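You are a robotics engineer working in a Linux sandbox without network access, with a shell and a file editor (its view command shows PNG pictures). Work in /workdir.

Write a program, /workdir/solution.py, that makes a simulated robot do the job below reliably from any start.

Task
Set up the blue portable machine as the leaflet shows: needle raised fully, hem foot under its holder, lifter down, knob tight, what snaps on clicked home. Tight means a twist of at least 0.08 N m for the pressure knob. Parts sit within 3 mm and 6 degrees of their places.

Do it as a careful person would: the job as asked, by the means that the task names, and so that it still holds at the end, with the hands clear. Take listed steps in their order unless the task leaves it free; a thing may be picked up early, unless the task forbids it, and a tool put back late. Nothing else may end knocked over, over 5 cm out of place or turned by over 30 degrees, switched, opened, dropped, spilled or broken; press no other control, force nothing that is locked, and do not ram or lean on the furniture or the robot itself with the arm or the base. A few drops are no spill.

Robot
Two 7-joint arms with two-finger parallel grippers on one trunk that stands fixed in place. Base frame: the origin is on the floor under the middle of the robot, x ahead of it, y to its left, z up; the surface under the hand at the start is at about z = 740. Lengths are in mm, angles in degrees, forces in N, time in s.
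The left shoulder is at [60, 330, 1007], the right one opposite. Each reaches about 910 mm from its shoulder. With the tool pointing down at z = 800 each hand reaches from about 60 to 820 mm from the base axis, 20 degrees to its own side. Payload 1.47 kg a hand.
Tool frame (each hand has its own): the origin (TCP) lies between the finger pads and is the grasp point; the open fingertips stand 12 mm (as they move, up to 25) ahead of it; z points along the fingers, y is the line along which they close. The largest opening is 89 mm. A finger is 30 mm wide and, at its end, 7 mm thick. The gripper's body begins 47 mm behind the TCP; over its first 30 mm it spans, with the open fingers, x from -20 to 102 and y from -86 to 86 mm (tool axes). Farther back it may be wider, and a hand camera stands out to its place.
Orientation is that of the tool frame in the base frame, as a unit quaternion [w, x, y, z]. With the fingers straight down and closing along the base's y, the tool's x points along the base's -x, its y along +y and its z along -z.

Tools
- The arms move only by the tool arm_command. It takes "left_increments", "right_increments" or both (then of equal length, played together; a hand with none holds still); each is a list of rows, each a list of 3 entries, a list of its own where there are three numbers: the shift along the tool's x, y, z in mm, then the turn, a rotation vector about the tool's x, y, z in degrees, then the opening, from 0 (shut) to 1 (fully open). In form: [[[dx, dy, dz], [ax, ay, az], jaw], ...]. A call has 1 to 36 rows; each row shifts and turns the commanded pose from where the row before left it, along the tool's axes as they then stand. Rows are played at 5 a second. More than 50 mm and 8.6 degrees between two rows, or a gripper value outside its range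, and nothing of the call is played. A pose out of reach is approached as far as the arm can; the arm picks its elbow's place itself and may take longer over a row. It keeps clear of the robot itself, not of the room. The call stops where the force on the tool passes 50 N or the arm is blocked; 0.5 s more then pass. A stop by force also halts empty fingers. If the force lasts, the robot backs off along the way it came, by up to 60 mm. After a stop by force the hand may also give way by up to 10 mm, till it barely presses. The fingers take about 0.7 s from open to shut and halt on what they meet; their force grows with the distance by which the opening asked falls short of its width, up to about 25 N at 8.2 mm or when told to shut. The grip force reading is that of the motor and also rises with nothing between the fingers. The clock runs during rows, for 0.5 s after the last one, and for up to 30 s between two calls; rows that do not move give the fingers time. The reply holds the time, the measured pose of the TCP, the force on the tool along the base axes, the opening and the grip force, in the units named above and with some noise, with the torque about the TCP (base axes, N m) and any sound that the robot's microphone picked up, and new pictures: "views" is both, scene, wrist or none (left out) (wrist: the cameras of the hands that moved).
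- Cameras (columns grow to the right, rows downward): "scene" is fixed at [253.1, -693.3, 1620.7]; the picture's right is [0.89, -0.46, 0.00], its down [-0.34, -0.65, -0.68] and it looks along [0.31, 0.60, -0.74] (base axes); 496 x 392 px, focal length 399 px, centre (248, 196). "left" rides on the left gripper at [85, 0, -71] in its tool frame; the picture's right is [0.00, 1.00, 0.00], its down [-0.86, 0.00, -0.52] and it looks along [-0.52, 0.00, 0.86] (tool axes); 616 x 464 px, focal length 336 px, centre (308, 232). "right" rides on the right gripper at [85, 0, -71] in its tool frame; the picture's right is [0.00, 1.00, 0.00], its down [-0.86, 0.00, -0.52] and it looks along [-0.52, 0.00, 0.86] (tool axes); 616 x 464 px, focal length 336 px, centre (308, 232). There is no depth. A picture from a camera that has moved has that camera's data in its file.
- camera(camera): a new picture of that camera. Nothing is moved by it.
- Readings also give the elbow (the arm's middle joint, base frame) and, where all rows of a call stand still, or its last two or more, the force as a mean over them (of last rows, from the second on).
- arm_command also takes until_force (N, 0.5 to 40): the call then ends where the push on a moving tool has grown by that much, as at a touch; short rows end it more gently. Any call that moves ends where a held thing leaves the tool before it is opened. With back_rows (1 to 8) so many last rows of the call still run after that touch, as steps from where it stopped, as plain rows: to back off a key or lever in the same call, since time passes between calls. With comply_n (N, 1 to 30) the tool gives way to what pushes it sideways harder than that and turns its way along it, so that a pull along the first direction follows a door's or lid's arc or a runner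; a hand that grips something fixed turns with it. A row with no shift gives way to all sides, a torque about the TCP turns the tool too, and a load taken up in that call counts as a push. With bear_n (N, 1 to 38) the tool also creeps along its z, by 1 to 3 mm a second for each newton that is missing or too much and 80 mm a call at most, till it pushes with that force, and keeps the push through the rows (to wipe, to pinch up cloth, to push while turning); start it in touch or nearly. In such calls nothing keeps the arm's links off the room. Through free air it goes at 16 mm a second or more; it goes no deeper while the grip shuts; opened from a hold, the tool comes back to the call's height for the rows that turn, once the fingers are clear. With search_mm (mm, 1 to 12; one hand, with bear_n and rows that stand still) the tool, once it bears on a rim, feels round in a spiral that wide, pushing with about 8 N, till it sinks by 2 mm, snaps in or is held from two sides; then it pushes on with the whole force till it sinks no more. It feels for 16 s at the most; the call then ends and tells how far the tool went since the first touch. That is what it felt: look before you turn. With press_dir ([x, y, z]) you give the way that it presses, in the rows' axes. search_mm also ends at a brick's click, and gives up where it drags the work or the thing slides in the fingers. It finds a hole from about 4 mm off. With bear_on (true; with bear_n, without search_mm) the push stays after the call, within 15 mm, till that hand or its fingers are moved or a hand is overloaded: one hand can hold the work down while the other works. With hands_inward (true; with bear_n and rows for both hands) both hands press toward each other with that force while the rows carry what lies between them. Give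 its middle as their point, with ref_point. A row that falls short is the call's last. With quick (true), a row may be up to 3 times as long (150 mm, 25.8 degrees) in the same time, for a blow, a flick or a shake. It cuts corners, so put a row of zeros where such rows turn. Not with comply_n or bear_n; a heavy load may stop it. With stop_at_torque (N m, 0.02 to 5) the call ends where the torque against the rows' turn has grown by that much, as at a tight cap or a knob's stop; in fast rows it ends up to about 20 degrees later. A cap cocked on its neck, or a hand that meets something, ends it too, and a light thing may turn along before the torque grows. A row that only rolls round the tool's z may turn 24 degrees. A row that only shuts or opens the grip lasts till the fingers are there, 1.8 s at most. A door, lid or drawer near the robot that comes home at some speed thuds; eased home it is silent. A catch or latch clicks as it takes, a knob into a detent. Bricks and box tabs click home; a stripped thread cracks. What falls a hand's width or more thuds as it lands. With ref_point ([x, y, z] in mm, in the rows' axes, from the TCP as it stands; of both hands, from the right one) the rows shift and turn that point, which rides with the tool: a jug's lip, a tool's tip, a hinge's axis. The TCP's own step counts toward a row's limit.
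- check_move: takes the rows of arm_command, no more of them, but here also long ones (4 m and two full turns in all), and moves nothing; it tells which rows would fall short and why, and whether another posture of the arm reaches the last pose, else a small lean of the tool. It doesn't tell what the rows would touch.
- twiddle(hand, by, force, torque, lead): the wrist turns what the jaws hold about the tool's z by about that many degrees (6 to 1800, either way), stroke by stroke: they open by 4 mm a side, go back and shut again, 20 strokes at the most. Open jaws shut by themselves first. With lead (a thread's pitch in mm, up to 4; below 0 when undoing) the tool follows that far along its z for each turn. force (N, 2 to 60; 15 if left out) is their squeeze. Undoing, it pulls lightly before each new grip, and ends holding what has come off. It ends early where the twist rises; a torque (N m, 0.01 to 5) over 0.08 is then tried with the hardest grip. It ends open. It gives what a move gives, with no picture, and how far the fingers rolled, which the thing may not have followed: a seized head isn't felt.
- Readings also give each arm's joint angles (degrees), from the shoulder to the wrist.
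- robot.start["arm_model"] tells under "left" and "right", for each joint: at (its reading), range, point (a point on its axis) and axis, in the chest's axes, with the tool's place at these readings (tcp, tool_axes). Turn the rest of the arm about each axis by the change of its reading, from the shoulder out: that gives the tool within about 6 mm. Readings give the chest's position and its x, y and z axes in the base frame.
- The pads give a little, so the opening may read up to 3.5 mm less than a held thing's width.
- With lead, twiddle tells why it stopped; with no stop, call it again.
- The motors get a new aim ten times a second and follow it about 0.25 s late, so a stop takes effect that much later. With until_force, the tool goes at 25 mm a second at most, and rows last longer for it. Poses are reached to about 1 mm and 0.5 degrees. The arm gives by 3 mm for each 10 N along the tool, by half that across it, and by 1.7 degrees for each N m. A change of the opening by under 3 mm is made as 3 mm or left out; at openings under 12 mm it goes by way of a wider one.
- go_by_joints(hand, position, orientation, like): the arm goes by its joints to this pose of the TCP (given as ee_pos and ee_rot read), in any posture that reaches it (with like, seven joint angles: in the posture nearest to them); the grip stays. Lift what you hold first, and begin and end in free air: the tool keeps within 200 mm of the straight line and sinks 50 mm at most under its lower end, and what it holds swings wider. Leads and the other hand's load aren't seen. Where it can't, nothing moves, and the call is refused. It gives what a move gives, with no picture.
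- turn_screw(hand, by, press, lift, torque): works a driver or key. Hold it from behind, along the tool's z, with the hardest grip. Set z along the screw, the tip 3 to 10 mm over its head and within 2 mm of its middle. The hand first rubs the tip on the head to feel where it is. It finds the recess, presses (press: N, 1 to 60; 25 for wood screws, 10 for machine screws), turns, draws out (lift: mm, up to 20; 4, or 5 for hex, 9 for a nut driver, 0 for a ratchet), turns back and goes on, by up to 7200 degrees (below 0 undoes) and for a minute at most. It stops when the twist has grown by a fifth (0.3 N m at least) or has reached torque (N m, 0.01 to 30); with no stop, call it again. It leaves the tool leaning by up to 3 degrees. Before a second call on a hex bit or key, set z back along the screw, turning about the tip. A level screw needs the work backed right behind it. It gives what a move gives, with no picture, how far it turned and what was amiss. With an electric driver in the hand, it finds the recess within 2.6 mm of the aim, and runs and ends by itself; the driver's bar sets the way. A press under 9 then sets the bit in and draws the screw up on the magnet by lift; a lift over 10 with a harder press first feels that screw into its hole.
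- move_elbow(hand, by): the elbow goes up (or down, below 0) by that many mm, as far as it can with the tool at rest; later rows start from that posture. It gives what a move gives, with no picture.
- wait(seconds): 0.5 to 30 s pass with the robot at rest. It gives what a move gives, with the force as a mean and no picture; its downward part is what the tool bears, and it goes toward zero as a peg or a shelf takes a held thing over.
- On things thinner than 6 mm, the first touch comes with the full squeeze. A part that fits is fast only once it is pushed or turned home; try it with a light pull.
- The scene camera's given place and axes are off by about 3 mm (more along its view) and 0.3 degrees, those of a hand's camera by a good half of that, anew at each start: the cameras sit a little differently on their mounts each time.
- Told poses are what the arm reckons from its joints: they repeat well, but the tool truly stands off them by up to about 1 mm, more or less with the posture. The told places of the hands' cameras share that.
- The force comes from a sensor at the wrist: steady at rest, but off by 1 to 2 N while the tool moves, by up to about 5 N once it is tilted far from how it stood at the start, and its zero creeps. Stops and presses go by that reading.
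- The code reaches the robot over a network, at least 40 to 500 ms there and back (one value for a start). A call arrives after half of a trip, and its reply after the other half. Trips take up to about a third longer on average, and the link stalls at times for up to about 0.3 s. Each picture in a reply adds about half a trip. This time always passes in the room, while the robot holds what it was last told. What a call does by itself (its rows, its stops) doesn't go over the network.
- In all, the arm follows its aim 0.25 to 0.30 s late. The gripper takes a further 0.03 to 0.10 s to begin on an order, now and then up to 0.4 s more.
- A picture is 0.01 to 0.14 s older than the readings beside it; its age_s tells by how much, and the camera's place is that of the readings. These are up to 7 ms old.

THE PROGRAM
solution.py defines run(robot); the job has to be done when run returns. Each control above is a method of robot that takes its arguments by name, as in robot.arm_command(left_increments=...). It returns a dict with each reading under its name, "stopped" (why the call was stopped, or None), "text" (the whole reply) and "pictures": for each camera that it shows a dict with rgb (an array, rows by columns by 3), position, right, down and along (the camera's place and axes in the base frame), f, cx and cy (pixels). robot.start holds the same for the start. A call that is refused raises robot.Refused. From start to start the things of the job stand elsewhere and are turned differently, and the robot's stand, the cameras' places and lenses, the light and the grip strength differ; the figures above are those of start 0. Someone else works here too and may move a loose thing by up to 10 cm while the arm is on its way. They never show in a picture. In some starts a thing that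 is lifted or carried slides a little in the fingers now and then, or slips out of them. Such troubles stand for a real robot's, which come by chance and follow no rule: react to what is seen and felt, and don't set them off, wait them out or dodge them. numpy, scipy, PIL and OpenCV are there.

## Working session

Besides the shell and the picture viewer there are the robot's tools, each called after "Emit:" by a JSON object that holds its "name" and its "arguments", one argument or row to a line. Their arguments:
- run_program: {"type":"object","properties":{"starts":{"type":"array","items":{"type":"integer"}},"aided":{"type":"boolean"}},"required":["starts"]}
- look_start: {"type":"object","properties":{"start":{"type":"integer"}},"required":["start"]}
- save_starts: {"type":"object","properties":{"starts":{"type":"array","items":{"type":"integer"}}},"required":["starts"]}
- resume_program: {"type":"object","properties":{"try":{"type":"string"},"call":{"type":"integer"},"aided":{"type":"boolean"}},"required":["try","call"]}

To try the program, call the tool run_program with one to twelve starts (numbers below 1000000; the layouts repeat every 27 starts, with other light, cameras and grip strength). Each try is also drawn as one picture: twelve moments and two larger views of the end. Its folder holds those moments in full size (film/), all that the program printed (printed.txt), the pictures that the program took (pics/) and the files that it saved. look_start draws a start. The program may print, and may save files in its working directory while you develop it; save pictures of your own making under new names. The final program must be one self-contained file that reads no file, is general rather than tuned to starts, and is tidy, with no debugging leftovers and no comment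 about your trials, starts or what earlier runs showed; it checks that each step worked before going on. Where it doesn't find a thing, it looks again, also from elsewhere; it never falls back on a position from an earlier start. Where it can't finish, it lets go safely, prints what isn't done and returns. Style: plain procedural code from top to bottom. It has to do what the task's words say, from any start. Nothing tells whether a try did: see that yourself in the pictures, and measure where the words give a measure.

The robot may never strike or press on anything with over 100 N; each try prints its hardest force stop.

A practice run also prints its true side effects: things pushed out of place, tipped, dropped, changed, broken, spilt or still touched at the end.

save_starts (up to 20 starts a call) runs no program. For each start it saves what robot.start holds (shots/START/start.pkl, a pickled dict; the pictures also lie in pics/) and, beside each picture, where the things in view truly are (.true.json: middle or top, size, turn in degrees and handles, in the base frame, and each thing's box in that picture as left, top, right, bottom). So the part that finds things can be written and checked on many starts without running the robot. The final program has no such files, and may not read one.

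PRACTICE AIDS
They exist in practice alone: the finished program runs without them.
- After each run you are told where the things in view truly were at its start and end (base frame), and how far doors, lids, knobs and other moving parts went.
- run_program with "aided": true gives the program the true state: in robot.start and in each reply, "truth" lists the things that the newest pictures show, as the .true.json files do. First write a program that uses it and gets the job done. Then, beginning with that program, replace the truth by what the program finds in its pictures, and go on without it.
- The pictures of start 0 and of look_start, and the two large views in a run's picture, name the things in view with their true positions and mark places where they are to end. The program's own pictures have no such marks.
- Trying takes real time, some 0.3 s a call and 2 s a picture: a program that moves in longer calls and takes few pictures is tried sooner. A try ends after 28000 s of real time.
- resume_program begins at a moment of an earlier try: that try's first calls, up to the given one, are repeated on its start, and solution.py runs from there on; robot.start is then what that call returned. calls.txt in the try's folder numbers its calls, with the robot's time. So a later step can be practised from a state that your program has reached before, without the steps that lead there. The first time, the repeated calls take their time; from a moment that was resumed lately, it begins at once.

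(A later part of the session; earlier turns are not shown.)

```bash
cd /workdir; ls; wc -l src/*.py dev.py; cat src/a_base.py src/b_arm.py src/c_edges.py
```

```text
aik.py
aik_body.py
build.py
calib.py
dev.py
dv.py
e1.py
e2.py
e3.py
fing.py
fitl.py
g4.py
geo.py
kin.py
lay.py
lg.py
lib0.py
mm.py
mont.py
mont2.py
mt.py
pics
pl.py
runs
shots
solution.py
src
start0
t1.py
tmp
x1.py
x2.py
x3.py
x4.py
x5.py
x6.py
x7.py
xlib.py
   82 src/a_base.py
  142 src/b_arm.py
  104 src/c_edges.py
  295 src/d_move.py
   39 src/e_world.py
   71 src/f_camera.py
   63 src/g_parts.py
  189 src/h_find.py
  127 src/i_look.py
  182 src/j_grip.py
  205 src/k_place.py
   87 src/l_controls.py
   95 src/m_job.py
  126 dev.py
 1807 total
import heapq

import cv2
import numpy as np
from scipy.spatial.transform import Rotation

X, Y, Z = np.eye(3)
HANDS = ('left', 'right')
TABLE = 740.0
S = {}


class Trouble(Exception):
    """A step did not work out; the text says what was seen or felt."""


class Moved(Trouble):
    """The machine may have been shifted and has to be found anew."""


# ---------------------------------------------------------------- poses

def vec(*v):
    return np.array(v, float)


def unit(v):
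    return np.asarray(v, float) / np.linalg.norm(v)


def turn(axis, deg):
    return Rotation.from_rotvec(unit(axis) * np.radians(deg)).as_matrix()


def pose(p=(0, 0, 0), R=np.eye(3)):
    T = np.eye(4)
    T[:3, :3], T[:3, 3] = R, p
    return T


def flat(x, y, z, yaw=0.0):
    return pose((x, y, z), turn(Z, yaw))


def inv(T):
    return pose(-T[:3, :3].T @ T[:3, 3], T[:3, :3].T)


def at(T, p):
    return np.asarray(p, float) @ T[:3, :3].T + T[:3, 3]


def shifted(T, d):
    return pose(T[:3, 3] + d, T[:3, :3])


def swung(T, point, axis, deg):
    R = turn(axis, deg)
    return pose(point - R @ point, R) @ T


def rotvec(R):
    return np.degrees(Rotation.from_matrix(R).as_rotvec())


def nudge(x):
    """A pose from a shift (mm) and a rotation vector (degrees)."""
    return pose(x[:3], Rotation.from_rotvec(np.radians(x[3:6])).as_matrix())


def yaw_of(T):
    return np.degrees(np.arctan2(T[1, 0], T[0, 0]))


def wrap(deg):
    return (deg + 180) % 360 - 180


def aim(heading, lean, roll=180):
    """Tool axes: fingers leaning from straight down toward the heading; roll 180 has the camera on top."""
    return turn(Z, heading) @ turn(Y, -lean) @ np.diag([-1.0, 1.0, -1.0]) @ turn(Z, roll)


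# ---------------------------------------------------------------- the arms' geometry

LOW = vec(-175, -116, -175, -3, -175, -95, -175)
HIGH = vec(175, 118, 175, 181, 175, 178, 175)
SHOULDER = {'left': vec(60, 330, 1007), 'right': vec(60, -330, 1007)}
SENSE = {'left': vec(-1, 1, -1, 1, -1, 1, -1), 'right': np.ones(7)}
UPPER, FORE, PALM = vec(52.5, 0, 293), vec(-77.5, 0, 342.5), vec(-76, 0, 246.8)
FLIP = np.diag([-1.0, -1.0, 1.0])
WIDEST = 88.7
FINGERS, ARM = 14, 10
NEVER = 1000


def spin(axis, angles):
    i, j = (0, 1) if axis == 'z' else (2, 0)
    R = np.zeros(np.shape(angles) + (3, 3)) + np.eye(3)
    R[..., i, i] = R[..., j, j] = np.cos(angles)
    R[..., j, i] = np.sin(angles)
    R[..., i, j] = -np.sin(angles)
    return R


def links(hand, joints):
    """Elbow, wrist, tool and joint axes for rows of joint angles."""
    a = np.radians(np.atleast_2d(joints) * SENSE[hand])
    R, axes, frames = np.eye(3), [], []
    for k, axis in enumerate('zyzyzyz'):
        R = R @ spin(axis, a[:, k])
        frames.append(R)
        axes.append(R[:, :, 2 if axis == 'z' else 1] * SENSE[hand][k])
    elbow = SHOULDER[hand] + frames[2] @ UPPER
    wrist = elbow + frames[3] @ FORE
    tcp = wrist + frames[5] @ PALM
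    pivots = [SHOULDER[hand] + 0 * tcp] * 3 + [elbow, wrist, wrist, tcp]
    return dict(elbow=elbow, wrist=wrist, p=tcp, R=R @ FLIP, axes=np.stack(axes, 1), pivots=np.stack(pivots, 1))


def tool_pose(hand, joints):
    arm = links(hand, joints)
    return pose(arm['p'][0], arm['R'][0])


def postures(hand, T, step=4.0):
    """Rows of joint angles that put the tool at T, one for each angle of the last joint and each branch."""
    last = np.arange(-170, 171, step)
    R6 = T[:3, :3] @ FLIP @ spin('z', -np.radians(last * SENSE[hand][6]))
    span = T[:3, 3] - R6 @ PALM - SHOULDER[hand]
    d = np.linalg.norm(span, axis=1, keepdims=True)
    u, la, lb = span / d, np.linalg.norm(UPPER), np.linalg.norm(FORE)
    out = []
    with np.errstate(invalid='ignore', divide='ignore'):
        a4 = np.arccos((d[:, 0] ** 2 - la ** 2 - lb ** 2) / (2 * la * lb))
        a4 += np.arctan2(UPPER[0], UPPER[2]) - np.arctan2(FORE[0], FORE[2])
        local = (spin('y', -a4) @ UPPER + FORE) / d
        ux, uz = np.sum(u * R6[:, :, 0], 1), np.sum(u * R6[:, :, 2], 1)
        for bend in (1, -1):
            a6 = np.arctan2(-ux, uz) + bend * np.arccos(local[:, 2] / np.hypot(ux, uz))
            R5 = R6 @ spin('y', -a6)
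            v = np.einsum('nij,ni->nj', R5, u) * np.sign(local[:, :1])
            a5 = -np.arctan2(v[:, 1], v[:, 0])
            R3 = R5 @ spin('z', -a5) @ spin('y', -a4)
            for s in (1, -1):
                a1, a3 = np.arctan2(s * R3[:, 1, 2], s * R3[:, 0, 2]), np.arctan2(s * R3[:, 2, 1], -s * R3[:, 2, 0])
                q = np.degrees(np.c_[a1, s * np.arccos(R3[:, 2, 2]), a3, a4, a5, a6]) * SENSE[hand][:6]
                out.append(np.c_[wrap(q), last])
        q = np.vstack(out)
        return q[np.all((q > LOW) & (q < HIGH), 1)]


def between(A, B, step, degrees):
    """Poses along the straight way from A to B, with B and without A."""
    rv = rotvec(A[:3, :3].T @ B[:3, :3])
    d = B[:3, 3] - A[:3, 3]
    n = int(max(np.linalg.norm(d) / step, np.linalg.norm(rv) / degrees)) + 1
    return [shifted(A @ nudge(np.r_[0, 0, 0, rv * k / n]), d * k / n) for k in range(1, n + 1)]


def follow(hand, joints, T):
    """The least change of the joints that takes the tool to a nearby pose, and what it then misses by."""
    for _ in range(3):
        arm = links(hand, joints)
        miss = np.c_[T[:3, 3] - arm['p'], 200 * np.radians(rotvec(T[:3, :3] @ arm['R'].transpose(0, 2, 1)))]
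        J = np.concatenate([np.cross(arm['axes'], arm['p'][:, None] - arm['pivots']), 200 * arm['axes']], 2)
        step = J @ np.linalg.solve(J.transpose(0, 2, 1) @ J + 4 * np.eye(6), miss[..., None])
        joints = joints + np.clip(np.degrees(step[..., 0]), -25, 25)
    return joints, np.linalg.norm(miss, axis=1)


def tip_depth(width):
    """How far the fingertips stand ahead of the tool's origin at this opening."""
    return np.sqrt(55.0 ** 2 - (width / 2 - 8.9) ** 2) - 30.0


def hand_balls(width):
    """The hand as balls (x, y, z, radius) in the tool's frame; the first ones are the fingers."""
    w, tip = width / 2, tip_depth(width)
    half = [(x, w + 4, tip - 4, 4) for x in (-11, 0, 11)]
    half += [(x, w + 6, tip - z, 6) for x in (-9, 9) for z in (14, 26)]
    half += [(x, w + 10, tip - 42, 11) for x in (-7, 7)]
    half += [(0, w + 26, tip - 56, 17), (0, w + 30, tip - 72, 17), (0, 28, -75, 29), (0, 18, -115, 39)]
    balls = [(x, s * y, z, r) for x, y, z, r in half for s in (1, -1)]
    balls += [(-42, y, z, 17) for y in (-18, 18) for z in (-93, -112)]
    return np.array(balls + [(87, 0, -81, 24), (58, 0, -108, 18), (0, 0, -160, 44), (0, 0, -205, 48), (0, 0, -245, 52)])


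def arm_balls(hand, joints, width, load=()):
    """Centres of the balls of hand, load and arm for rows of joint angles, and their radii."""
    arm = links(hand, joints)
    tool = np.vstack([np.reshape(load, (-1, 4)), hand_balls(width)])
    centres = [np.einsum('nij,kj->nki', arm['R'], tool[:, :3]) + arm['p'][:, None]]
    forearm = arm['axes'][:, 4] * SENSE[hand][4]
    centres += [(arm['wrist'] - k * forearm)[:, None] for k in (0, 50, 100, 160, 220, 290)] + [arm['elbow'][:, None]]
    return np.concatenate(centres, 1), np.r_[tool[:, 3], 58, 60, 60, 58, 60, 70, 85]


def block(T, x0, x1, y0, y1, z0, z1):
    return inv(T @ flat((x0 + x1) / 2, (y0 + y1) / 2, (z0 + z1) / 2)), vec(x1 - x0, y1 - y0, z1 - z0) / 2


def gaps(centres, radii, blocks):
    """Each ball's distance from the nearest block."""
    gap = np.full(centres.shape[:-1], 500.0)
    for back, half in blocks:
        d = np.abs(at(back, centres)) - half
        gap = np.minimum(gap, np.linalg.norm(np.maximum(d, 0), axis=-1) + np.minimum(d.max(-1), 0))
    return gap - radii


def strain(hand, joints):
    """How awkward postures are: near the joints' ends, stretched out, folded up, with a straight wrist, or with the elbow low or aside."""
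    arm = links(hand, joints)
    spare = np.minimum(joints - LOW, HIGH - joints)
    cost = np.sum(np.maximum(0, 25 - spare) ** 2, 1) * 0.2 + NEVER * (spare.min(1) < 3) + 0.15 * np.maximum(0, 20 - np.abs(joints[:, 5])) ** 2
    upper, span = arm['elbow'] - SHOULDER[hand], arm['wrist'] - SHOULDER[hand]
    length = np.linalg.norm(span, axis=1)
    cost += 0.08 * np.maximum(0, length - 610) ** 2 + 0.02 * np.maximum(0, 300 - length) ** 2 + NEVER * ((length > 646) | (length < 205))
    side = np.cross(span, Z)
    cost += 0.15 * np.abs(np.sum(upper * side, 1)) / (np.linalg.norm(side, axis=1) + 1)
    cost += 0.3 * np.maximum(0, 60 - upper[:, 2]) + np.maximum(0, np.abs(joints[:, 0]) - 90)
    return cost + 0.15 * (np.abs(joints[:, 2]) + 0.5 * np.abs(joints[:, 4]))


# ---------------------------------------------------------------- edge models in pictures

def project(pic, points):
    c = (np.asarray(points, float) - pic['T'][:3, 3]) @ pic['T'][:3, :3]
    return c[..., :2] / np.maximum(c[..., 2:], 1) * pic['f'] + pic['centre']


def on_level(pic, uv, z):
    """Where the rays through these pixels meet the level z."""
    uv = (np.asarray(uv, float) - pic['centre']) / pic['f']
    d = np.concatenate([uv, np.ones(uv.shape[:-1] + (1,))], -1) @ pic['T'][:3, :3].T
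    return pic['T'][:3, 3] + d * ((z - pic['T'][2, 3]) / np.minimum(d[..., 2:], -1e-3))


def sample(image, uv, how=cv2.INTER_LINEAR):
    uv = np.asarray(uv, np.float32)
    n = uv.size // 2
    grid = np.resize(uv.reshape(-1, 2), (-(-n // 512) * 512, 2)).reshape(-1, 512, 2)
    out = cv2.remap(image, grid, None, how, borderMode=cv2.BORDER_REPLICATE)
    return out.reshape((-1,) + image.shape[2:])[:n].reshape(uv.shape[:-1] + image.shape[2:])


def shows(pic, points):
    """Which points lie in the picture and are not masked."""
    uv = project(pic, points)
    inside = np.all((uv > 3) & (uv < np.array(pic['rgb'].shape[1::-1]) - 4), -1)
    return inside & (sample(pic['hidden'], uv, cv2.INTER_NEAREST) == 0)


def arc(centre, r, n=36, start=0, end=360, u=X, v=Y):
    """Edge points on a circle; each row holds a point and the edge's direction there."""
    a = np.radians(start + (np.arange(n) + 0.5) * (end - start) / n)[:, None]
    return np.hstack([centre + r * (np.cos(a) * u + np.sin(a) * v), np.cos(a) * v - np.sin(a) * u])


def line(a, b, n=10):
    a, b = np.array(a, float), np.array(b, float)
    return np.hstack([a + (b - a) * (np.arange(n)[:, None] + 1) / (n + 1), np.tile(unit(b - a), (n, 1))])


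def outline(corners, gap=3.0):
    ends = zip(corners, list(corners[1:]) + [corners[0]])
    return np.vstack([line(a, b, max(1, int(np.linalg.norm(np.subtract(a, b)) / gap))) for a, b in ends])


def rectangle(x0, x1, y0, y1, z, gap=3.0):
    return outline([(x0, y0, z), (x1, y0, z), (x1, y1, z), (x0, y1, z)], gap)


def placed(T, model):
    return np.hstack([at(T, model[:, :3]), model[:, 3:] @ T[:3, :3].T])


def across(pic, model):
    """Pixels of a model's points, and the picture's directions along and across the edge."""
    uv = project(pic, model[..., :3])
    along = project(pic, model[..., :3] + 0.1 * model[..., 3:]) - uv
    along /= np.linalg.norm(along, axis=-1, keepdims=True) + 1e-9
    return uv, along, along[..., ::-1] * (-1, 1)


def nearest_edges(pic, model, reach):
    """For each model point the best edge within reach (pixels): its place, normal and strength."""
    uv, along, normal = across(pic, model)
    s = np.arange(-reach - 1, reach + 1.01, 0.25)
    grid = uv[:, None] + normal[:, None] * s[:, None]
    profile = sum(sample(pic['soft'], grid + k * along[:, None], cv2.INTER_CUBIC) for k in (-1, 0, 1)) / 3
    step = np.linalg.norm(profile[:, 4:] - profile[:, :-4], axis=2)
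    s = s[2:-2]
    peak = (step[:, 1:-1] >= step[:, :-2]) & (step[:, 1:-1] >= step[:, 2:])
    score = peak * np.sqrt(step[:, 1:-1]) * np.exp(-0.5 * (s[1:-1] / reach) ** 2)
    rows, i = np.arange(len(uv)), score.argmax(1) + 1
    a, b, c = step[rows, i - 1], step[rows, i], step[rows, i + 1]
    offset = s[i] + np.clip(0.125 * (a - c) / np.minimum(a - 2 * b + c, -1e-6), -0.25, 0.25)
    shade = np.linalg.norm(profile[rows, i + 2], axis=1)
    return uv + normal * offset[:, None], normal, (score.max(1) > 0) * b / np.sqrt(shade + 30)


def fit_edges(pics, models, spread, reaches=(4, 2.5, 1.5), start=None):
    """Fit parameters, each expected within its spread of zero, so that models(x) lie on the pictures' edges.

    Gives the parameters and the share of the visible model points that found their edge."""
    spread = np.array(spread, float)
    x = np.zeros(len(spread)) if start is None else np.array(start, float)
    for reach in reaches:
        found, visible = [], 0
        for pic, model in zip(pics, models(x)):
            uv, normal, strength = nearest_edges(pic, model, reach)
            seen = shows(pic, model[:, :3])
            found.append((uv, normal, seen & (strength > 0.35)))
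            visible += seen.sum()

        def misses(x):
            return np.concatenate([np.sum((project(pic, model[ok, :3]) - uv[ok]) * normal[ok], 1)
                                   for pic, model, (uv, normal, ok) in zip(pics, models(x), found)])

        for _ in range(3):
            miss = misses(x)
            J = np.array([(misses(x + d * 0.01) - miss) / 0.01 for d in np.eye(len(x))]).T
            weight = 1 / (1 + (miss / max(0.4, reach / 4)) ** 2)
            x = x - np.linalg.solve(J.T * weight @ J + np.diag(spread ** -2.0), J.T @ (weight * miss) + x / spread ** 2)
    return x, np.sum(np.abs(misses(x)) < 0.8) / max(visible, 12)
```

```bash
cd /workdir; cat src/d_move.py src/e_world.py src/f_camera.py
```

```text
# ---------------------------------------------------------------- moving

def note(reply):
    for hand in HANDS:
        if hand + '_ee_pos' in reply:
            w, x, y, z = reply[hand + '_ee_rot']
            S[hand].update(T=pose(reply[hand + '_ee_pos'], Rotation.from_quat([x, y, z, w]).as_matrix()),
                           joints=np.array(reply[hand + '_joint angles'], float),
                           force=np.array(reply[hand + '_ft_force'], float),
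                           torque=np.array(reply[hand + '_ft_torque'], float),
                           width=float(reply[hand + '_grip_width']))
    sounds = ' '.join(reply['text'].split('heard:')[1:])
    S['clicks'] += any(word in sounds for word in ('click', 'snap', 'pop'))
    return reply


def here(hand):
    return S[hand]['T']


def other(hand):
    return HANDS[hand == 'left']


def play(hand, rows, **options):
    """Play rows of shift and turn with the opening that the hand was last told."""
    rows = [[list(map(float, r[:3])), list(map(float, r[3:])), float(S[hand]['jaw'] / WIDEST)] for r in rows]
    for k in range(0, len(rows), 36):
        reply = note(S['robot'].arm_command(**{hand + '_increments': rows[k:k + 36]}, **options))
        if reply['stopped']:
            break
    return reply


def glide(hand, *way, step=20.0, degrees=6.0, rest=0, **options):
    """Take the tool straight through these poses; step is the length of a row."""
    rows, last = [], here(hand)
    for T in way:
        for P in between(last, T, step, degrees):
            D, last = inv(last) @ P, P
            rows.append(np.r_[D[:3, 3], rotvec(D[:3, :3])])
    return play(hand, rows + [np.zeros(6)] * rest, **options)


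def go(hand, *way, **options):
    """Glide through free air."""
    stopped = glide(hand, *way, **options)['stopped']
    if not stopped and np.linalg.norm(here(hand)[:3, 3] - way[-1][:3, 3]) > 3:
        stopped = glide(hand, way[-1], step=8, rest=1)['stopped']
    if stopped:
        raise Moved(stopped) if 'held thing' not in stopped else Trouble(stopped)


def settle(hand, T):
    """Bring the tool to T within a few tenths of a millimetre."""
    for _ in range(3):
        D = inv(here(hand)) @ T
        miss = np.r_[D[:3, 3], rotvec(D[:3, :3])]
        if np.abs(miss).max() < 0.3:
            return
        if np.abs(miss).max() > 2:
            go(hand, T, step=8, rest=1)
        else:
            play(hand, [0.6 * miss, np.zeros(6)])


def feel(hand, T, force, step=3.0):
    """Glide to T or until the push has grown by the force, and end without pushing; tells whether it has."""
    stopped = glide(hand, T, step=step, degrees=3, until_force=force)['stopped']
    if stopped and 'force on the tool' not in stopped:
        raise Trouble(stopped)
    short = here(hand)[:3, 3] - T[:3, 3]
    if not stopped and np.linalg.norm(short) > 2:
        glide(hand, shifted(here(hand), short), step=8)
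    return bool(stopped)


def feel_round(hand):
    """Bear on a rim and feel round for the way in, then ease off."""
    down = (-Z @ here(hand)[:3, :3]).tolist()
    play(hand, [np.zeros(6)] * 6, bear_n=10, press_dir=down, search_mm=4)
    play(hand, [np.zeros(6)] * 5, bear_n=1, press_dir=down)


def lift(hand, by, step=12.0):
    go(hand, shifted(here(hand), by * Z), step=step)


def jaws(hand, width):
    S[hand]['jaw'] = min(width, WIDEST)
    play(hand, [np.zeros(6)] * 2)
    return S[hand]['width']


# ---------------------------------------------------------------- planning

def load_balls(hand):
    """What the hand holds, as balls in the tool's frame."""
    held = S[hand]['held']
    if not held:
        return []
    x, y, z = PARTS[held['kind']]['size']
    r = min(x, y, max(z / 2, 7))
    spread = [np.linspace(r - half, half - r, int(half / r + 0.9)) if half > r else [0] for half in (x, y, z / 2)]
    centres = at(inv(held['G']), [(a, b, c + z / 2) for a in spread[0] for b in spread[1] for c in spread[2]])
    return np.c_[centres, np.full(len(centres), r * 1.15)]


def clearances(hand, joints, blocks, width, load=()):
    """For rows of joint angles, the arm's balls and each one's distance from the blocks and from the other arm at rest."""
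    centres, radii = arm_balls(hand, joints, width, load)
    theirs, their_radii = arm_balls(other(hand), S[other(hand)]['rest'], WIDEST)
    away = np.linalg.norm(centres[:, :, None] - theirs[0, FINGERS::2], axis=-1) - their_radii[FINGERS::2]
    return centres, np.minimum(gaps(centres, radii, blocks), away.min(2) - radii - 30)


def hand_room(way, width, blocks, fingers):
    """The least distance of the hand from the blocks at these poses; with fingers, of those too, leaving out table and trays."""
    balls = hand_balls(width)
    centres = np.array([at(T, balls[:, :3]) for T in way])
    room = gaps(centres[:, FINGERS:], balls[FINGERS:, 3], blocks).min()
    return min(room, 3 + gaps(centres[:, :FINGERS], balls[:FINGERS, 3], blocks[1 + len(S['trays']):]).min()) if fingers else room


def best_posture(hand, way, blocks):
    """The posture at the first pose from which the arm best follows the others, and how awkward that is."""
    start = postures(hand, way[0])
    if not len(start):
        return None, np.inf
    cost = strain(hand, start) + 0.04 * np.abs(start - S[hand]['joints']).sum(1)
    cost += 0.15 * max(0, -way[-1][1, 3] * np.sign(SHOULDER[hand][1]))
    cost += 3 * np.maximum(0, 10 - clearances(hand, start, blocks, 0)[1][:, -ARM:].min(1))
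    keep = np.argsort(cost)[:90:2]
    start, joints, cost, worst = start[keep], start[keep], cost[keep], 0
    for T in [way[0]] + [P for A, B in zip(way, way[1:]) for P in between(A, B, 50, 20)]:
        joints, miss = follow(hand, joints, T)
        gap = clearances(hand, joints, blocks, 0)[1][:, -ARM:].min(1)
        worst = np.maximum(worst, strain(hand, joints) + NEVER * ((miss > 1.5) | (gap < 0)) + 1.5 * np.maximum(0, 35 - gap))
    k = np.argmin(0.5 * cost + worst)
    return start[k], (0.5 * cost + worst)[k]


def choose(options, fingers=True):
    """The best of the options with its posture, or None if none will do.

    Each is a dict with hand, way, width and cost, and maybe the thing that it reaches for and a last test."""
    best, blocks = None, {}
    queue = [(option['cost'], k, False) for k, option in enumerate(options)]
    heapq.heapify(queue)
    while queue and queue[0][0] < (best['cost'] - 15 if best else NEVER):
        cost, k, has_room = heapq.heappop(queue)
        option = options[k]
        hand, way, thing = option['hand'], option['way'], option.get('thing')
        if id(thing) not in blocks:
            blocks[id(thing)] = obstacles(thing)
        if has_room:
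            joints, more = best_posture(hand, way, blocks[id(thing)])
            if cost + more < (best['cost'] if best else NEVER) and option.get('test', lambda option: True)(option):
                best = dict(option, joints=joints, cost=cost + more)
        else:
            room = hand_room(way, option['width'], blocks[id(thing)], fingers)
            room = min(room, hand_room(way[:1], WIDEST, blocks[id(thing)], True)) if thing else room
            heapq.heappush(queue, (cost + 5 * max(0, 15 - room) + NEVER * (room < 2), k, True))
    return best


def stepping_stones(hand, joints):
    """Postures above and behind this one."""
    T, out = tool_pose(hand, joints), []
    inward = unit((SHOULDER[hand] - T[:3, 3]) * (1, 1, 0))
    for up, back in ((40, 0), (40, 90), (90, 0), (150, 60), (260, 60), (1120 - T[2, 3], 0), (1130 - T[2, 3], 170)):
        q = joints[None]
        for P in between(T, shifted(T, up * Z + back * inward), 40, 15):
            q, miss = follow(hand, q, P)
        if miss[0] < 2:
            out.append(q[0])
    return out


def bow(hand, a, b):
    """How far a point ahead of the tool strays from a straight line when the joints go evenly from a to b."""
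    arm = links(hand, np.linspace(a, b, 13))
    points = arm['p'] + 80 * arm['R'][:, :, 2]
    return np.linalg.norm(points - np.linspace(points[0], points[-1], 13), axis=1).max()


def find_route(hand, goal, barred):
    """Postures that lead to the goal with the arm clear all the way, without the barred legs; None if there are none."""
    blocks, width, load, now = obstacles(), S[hand]['width'], load_balls(hand), S[hand]['joints']
    ends, room = clearances(hand, np.array([now, goal]), blocks, width, load)

    def clear(a, b):
        if any(min(np.abs(np.r_[a, b] - leg).max(), np.abs(np.r_[b, a] - leg).max()) < 3 for leg in barred):
            return False
        joints = np.linspace(a, b, int(np.abs(b - a).max() / 2) + 3)
        if bow(hand, a, b) > 300:
            return False
        centres, gap = clearances(hand, joints, blocks, width, load)
        need = np.min([room[k] - 3 + 0.08 * np.linalg.norm(centres - ends[k], axis=-1) for k in (0, 1)], 0)
        return bool(np.all(gap > np.minimum(need, 25)))

    if clear(now, goal):
        return [goal]
    rng, home = np.random.default_rng(len(barred)), S[hand]['home']
    trees = [[now]], [[goal]]
    hints = [stepping_stones(hand, q) + [home] for q in (now, goal)]
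    for n in range(2000):
        near, far = trees[n % 2], trees[1 - n % 2]
        base = near[rng.integers(len(near))][-1]
        q = base + rng.normal(size=7) * rng.choice([2, 6, 20]) + rng.uniform(0, 0.3) ** 2 * 3 * (home - base)
        q = hints[n % 2].pop(0) if hints[n % 2] else q
        path = min(near, key=lambda path: np.linalg.norm(path[-1] - q))
        if strain(hand, q[None])[0] < NEVER and clear(path[-1], q):
            near.append(path + [q])
            for rest in sorted(far, key=lambda path: np.linalg.norm(path[-1] - q))[:2]:
                if clear(q, rest[-1]):
                    stones, route = (near[-1] + rest[::-1])[::1 - 2 * (n % 2)], []
                    while len(stones) > 1:
                        stones = stones[next(k for k in range(len(stones) - 1, 0, -1) if k == 1 or clear(stones[0], stones[k])):]
                        route.append(stones[0])
                    return route
    return None


def take_leg(hand, goal):
    """Go evenly by the joints to a posture; tells whether the robot would.

    With a load the robot takes only ways that are nearly straight, so the leg is cut into short ones."""
    start = S[hand]['joints']
    stray, swing = (25, 45) if S[hand]['held'] else (120, 360)
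    count = int(max(np.sqrt(bow(hand, start, goal) / stray), np.abs(goal - start).max() / swing)) + 1
    for joints in np.linspace(start, goal, count + 1)[1:]:
        T = tool_pose(hand, joints)
        x, y, z, w = Rotation.from_matrix(T[:3, :3]).as_quat()
        try:
            reply = note(S['robot'].go_by_joints(hand=hand, position=T[:3, 3].tolist(), orientation=[w, x, y, z], like=joints.tolist()))
        except S['robot'].Refused:
            return False
        if reply['stopped']:
            raise (Trouble if 'held thing' in reply['stopped'] else Moved)(reply['stopped'])
        if np.linalg.norm(links(hand, S[hand]['joints'])['elbow'] - links(hand, joints)['elbow']) > 60:
            return False
    return True


def travel(hand, goal):
    """Go to a posture by a clear route; tells whether that worked."""
    barred, S[hand]['way'] = [], None
    for _ in range(4):
        route = find_route(hand, goal, barred)
        if route is None:
            break
        for joints in route:
            start = S[hand]['joints']
            if not take_leg(hand, joints):
                barred += [np.r_[start, joints], np.r_[S[hand]['joints'], joints]]
                break
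        else:
            return True
    return False


def park(hand):
    if np.abs(S[hand]['joints'] - S[hand]['rest']).max() > 15 and not travel(hand, S[hand]['rest']):
        raise Trouble('the %s arm does not get back to its rest' % hand)


def begin_at(options, what, fingers=True):
    """Go to the first pose of the best option that the robot will go to, and give that option."""
    for _ in range(4):
        plan = choose(options, fingers)
        if plan is None:
            break
        hand, first = plan['hand'], plan['way'][0]
        park(other(hand))
        near = np.all(np.abs(here(hand) - first) < (0.05, 0.05, 0.05, 8)) and np.abs(S[hand]['joints'] - plan['joints']).max() < 25
        if near or travel(hand, plan['joints']):
            S[hand]['way'] = plan['way']
            return plan
        options = [o for o in options if o['hand'] != hand or np.any(np.abs(o['way'][0] - first) > (0.2, 0.2, 0.2, 30))]
    raise Trouble('no arm reaches ' + what)


def back_out(hand):
    """Leave the last place of work by the way on which the tool came."""
    way, S[hand]['way'] = S[hand]['way'], None
    if way and len(way) > 1 and np.linalg.norm(here(hand)[:3, 3] - way[0][:3, 3]) > 10:
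        if not S[hand]['held'] and S[hand]['jaw'] == 0 and S[hand]['width'] > 2:
            jaws(hand, S[hand]['width'] + 10)
        if feel(hand, way[1], 10, step=5) and S[hand]['held']:
            jaws(hand, S[hand]['width'] + 7)
            S[hand]['held'] = None
            feel(hand, way[1], 10, step=5)
        feel(hand, way[0], 10, step=5)


# ---------------------------------------------------------------- the machine and the room
# The machine's frame has its origin on the table under the middle of the bobbin pit, x to the back, y to the left.

BED, TOP = 62.0, 237.0
STUD, WINDER = vec(56.4, 3.5, 238.8), vec(50.5, -221, 238.5)
SOCKETS = {'left': vec(56.6, -118.5, 247), 'right': vec(56.6, -172.7, 247)}
WHEEL, LIFTER = vec(55, -285, 186), vec(64, -62, 150)
BODY = [(19, 92.5, -40, 39, 120, TOP), (19, 92.5, -256, 39, 163, TOP), (8, 92.5, -262, -173, 0, 163), (24, 86, -290, -256, 155, 217),
        (-33, 97, -262, 43, 0, BED), (-37, 101, -270, 102, 0, 12), (5, 64, -75, -49, 143, 157), (42, 64, -8, 12, 70, 120)]
LEAFLET = pose((182, 0, 0), turn(Y, 35)), (0, 150, 118, 560, 0, 310)

TOP_LINES = np.vstack([line((x, -225, TOP), (x, 15, TOP), 40) for x in (18.8, 92.3)])
STUD_EDGES = arc(STUD, 8.8, 30)
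WINDER_EDGES = arc(WINDER, 8.15, 28)
SOCKET_EDGES = {side: np.vstack([arc(p, 9, 30), arc(p, 3, 14)]) for side, p in SOCKETS.items()}
RECESS_EDGES = rectangle(-24.6, 24.6, -36.8, 36.8, BED, 2.5)
RING_EDGES = np.vstack([arc(vec(0, 0, 44.3), r, 44) for r in (20.7, 16.8)])
PLATE_EDGES = np.vstack([rectangle(26.4, 76, -32, 32, BED), rectangle(43.2, 45.2, -3.5, 3.5, BED, 1.2)]
                        + [rectangle(33.8, 61.2, s * 4.7, s * 7.05, BED, 2) for s in (1, -1)])
RAIL_EDGES = np.vstack([line((x, 48, z), (x, 93, z), 16) for x, z in ((54.4, 11.8), (54.4, 15.5), (56.2, 18), (71.8, 18))]
                       + [line((57, 93.9, 18), (71, 93.9, 18), 6), line((-15, 101.4, 11.8), (85, 101.4, 11.8), 30)])
MARKS = np.vstack([TOP_LINES, STUD_EDGES, WINDER_EDGES, *SOCKET_EDGES.values(), RECESS_EDGES, RING_EDGES, PLATE_EDGES, RAIL_EDGES])


def obstacles(but=None):
    """The room as blocks; the table and the trays come first."""
    M = S['machine']
    if M is None:
        return [block(np.eye(4), 250, 1500, -1500, 1500, 0, 1020), block(np.eye(4), -500, 1500, 560, 900, 0, 2000)]
    blocks = [block(M, -900, 800, -900, 900, -200, 0)] + [block(pose(p), -70, 70, -70, 70, 0, 10) for p in S['trays']]
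    room = [(-900, 800, 565, 900, 0, 1500), (400, 800, -900, 900, 0, 1500)]
    studs = [(x - 9, x + 9, y - 9, y + 9, TOP, z) for (x, y, _), z in zip([STUD, WINDER, *SOCKETS.values()], (254, 256, 247, 247))]
    blocks += [block(M, *b) for b in room + BODY + studs] + [block(M @ LEAFLET[0], *LEAFLET[1])]
    things = [(t['kind'], t['T']) for t in S['things'] if t is not but] + [(kind, M @ T) for kind, T in S['fitted']]
    for kind, T in things:
        blocks += [block(T, *box) for box in PARTS[kind]['boxes']]
    return blocks

# ---------------------------------------------------------------- the hand cameras

MOUNT = pose((85, 0, -70.8), np.array([[0, 1, 0], [-0.856, 0, -0.517], [-0.517, 0, 0.856]]).T)
OPEN_FINGERS = np.vstack([line(np.multiply(a, (1, s, 1)), np.multiply(b, (1, s, 1)), n) for s in (1, -1) for a, b, n in (
    ((-11.2, 44.35, 10.95), (11.2, 44.35, 10.95), 14), ((-14.15, 44.35, 7), (-14.15, 44.35, -22), 20),
    ((14.72, 52.28, 8.8), (14.72, 52.28, -1.2), 8), ((14.12, 46.85, 12.16), (14.12, 51.78, 12.16), 8),
    ((14.72, 53.2, -8), (14.72, 53.2, -23), 10))])


def veil(pic, corners):
    """Mark the outline of these points as hiding what lies behind."""
    hull = cv2.convexHull(np.clip(project(pic, corners), -9999, 9999).round().astype(np.int32))
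    cv2.fillConvexPoly(pic['hidden'], hull, 1)
    cv2.polylines(pic['hidden'], [hull], True, 1, 5)


def corners_of(x0, x1, y0, y1, z0, z1):
    return np.array([(x, y, z) for x in (x0, x1) for y in (y0, y1) for z in (z0, z1)], float)


def colour_cast(pic):
    """How far the camera's tones are off, judged by the wooden table."""
    tones = pic['tone'][::4, ::4].reshape(-1, 3)
    wood = (np.abs(tones[:, 0] - 0.3) < 0.22) & (np.abs(tones[:, 1] + 0.45) < 0.25)
    return np.median(tones[wood], 0) - vec(0.27, -0.37, 0) if wood.mean() > 0.05 else np.zeros(3)


def develop(raw, mount, cast, width):
    """A picture with its camera's true pose, the tool's pose, its tones and a mask of the fingers."""
    axes = Rotation.from_matrix(np.array([raw['right'], raw['down'], raw['along']]).T).as_matrix()
    told = pose(raw['position'], axes)
    rgb = np.ascontiguousarray(raw['rgb'][..., :3], np.uint8)
    pic = dict(rgb=rgb, soft=cv2.GaussianBlur(rgb.astype(np.float32), (0, 0), 0.7), f=raw['f'],
               centre=vec(raw['cx'], raw['cy']) - 0.5, T=told @ nudge(mount), tool=told @ inv(MOUNT),
               hidden=np.zeros(rgb.shape[:2], np.uint8))
    r, g, b = np.moveaxis(pic['soft'] + 4, -1, 0)
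    pic['tone'] = (np.log(np.dstack([r / g, b / g, (r + g + b) / 335])) - cast).astype(np.float32)
    w, tip = width / 2, tip_depth(width)
    for side in (1, -1):
        for y0, y1, z0, z1 in ((w, w + 8, tip - 40, tip), (w + 2, w + 11, tip - 40, tip - 14), (w - 2, w + 60, tip - 62, tip - 38)):
            veil(pic, at(pic['tool'], corners_of(-15.5, 15.5, side * y0, side * y1, z0, z1)))
    return pic


def look(hand):
    play(hand, [np.zeros(6)])
    return develop(S['robot'].camera(camera=hand)['pictures'][hand], S[hand]['mount'], S[hand]['cast'], S[hand]['width'])


def edge_support(pic, models, blur=1.0):
    """For each of many placed models, how much of it lies on edges of the picture (0 to 1)."""
    image = np.log(cv2.GaussianBlur(pic['soft'], (0, 0), blur) + 20)
    uv, along, normal = across(pic, models)
    cross = np.linalg.norm(sample(image, uv + blur * normal) - sample(image, uv - blur * normal), axis=-1)
    length = np.linalg.norm(sample(image, uv + blur * along) - sample(image, uv - blur * along), axis=-1)
    return np.mean(np.tanh(np.maximum(cross - length, 0) / 0.2) * shows(pic, models[..., :3]), -1)


def mount_error(pic):
    """How the camera truly sits on the hand, from the outline of the open fingers; None if they are not clear."""
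    pic = dict(pic, T=MOUNT, hidden=0 * pic['hidden'])

    def fingers(x):
        return placed(MOUNT @ inv(MOUNT @ nudge(x)), OPEN_FINGERS)

    grid = [vec(a, b, c, 0, 0, 0) for a in range(-4, 5) for b in range(-4, 5) for c in range(-6, 7, 2)]
    first = grid[np.argmax(edge_support(pic, np.array([fingers(x) for x in grid]), 1.5))]
    x, share = fit_edges([pic], lambda x: [fingers(x)], [2, 2, 3, 0.17, 0.17, 0.17], start=first)
    return x if share > 0.85 else None
```

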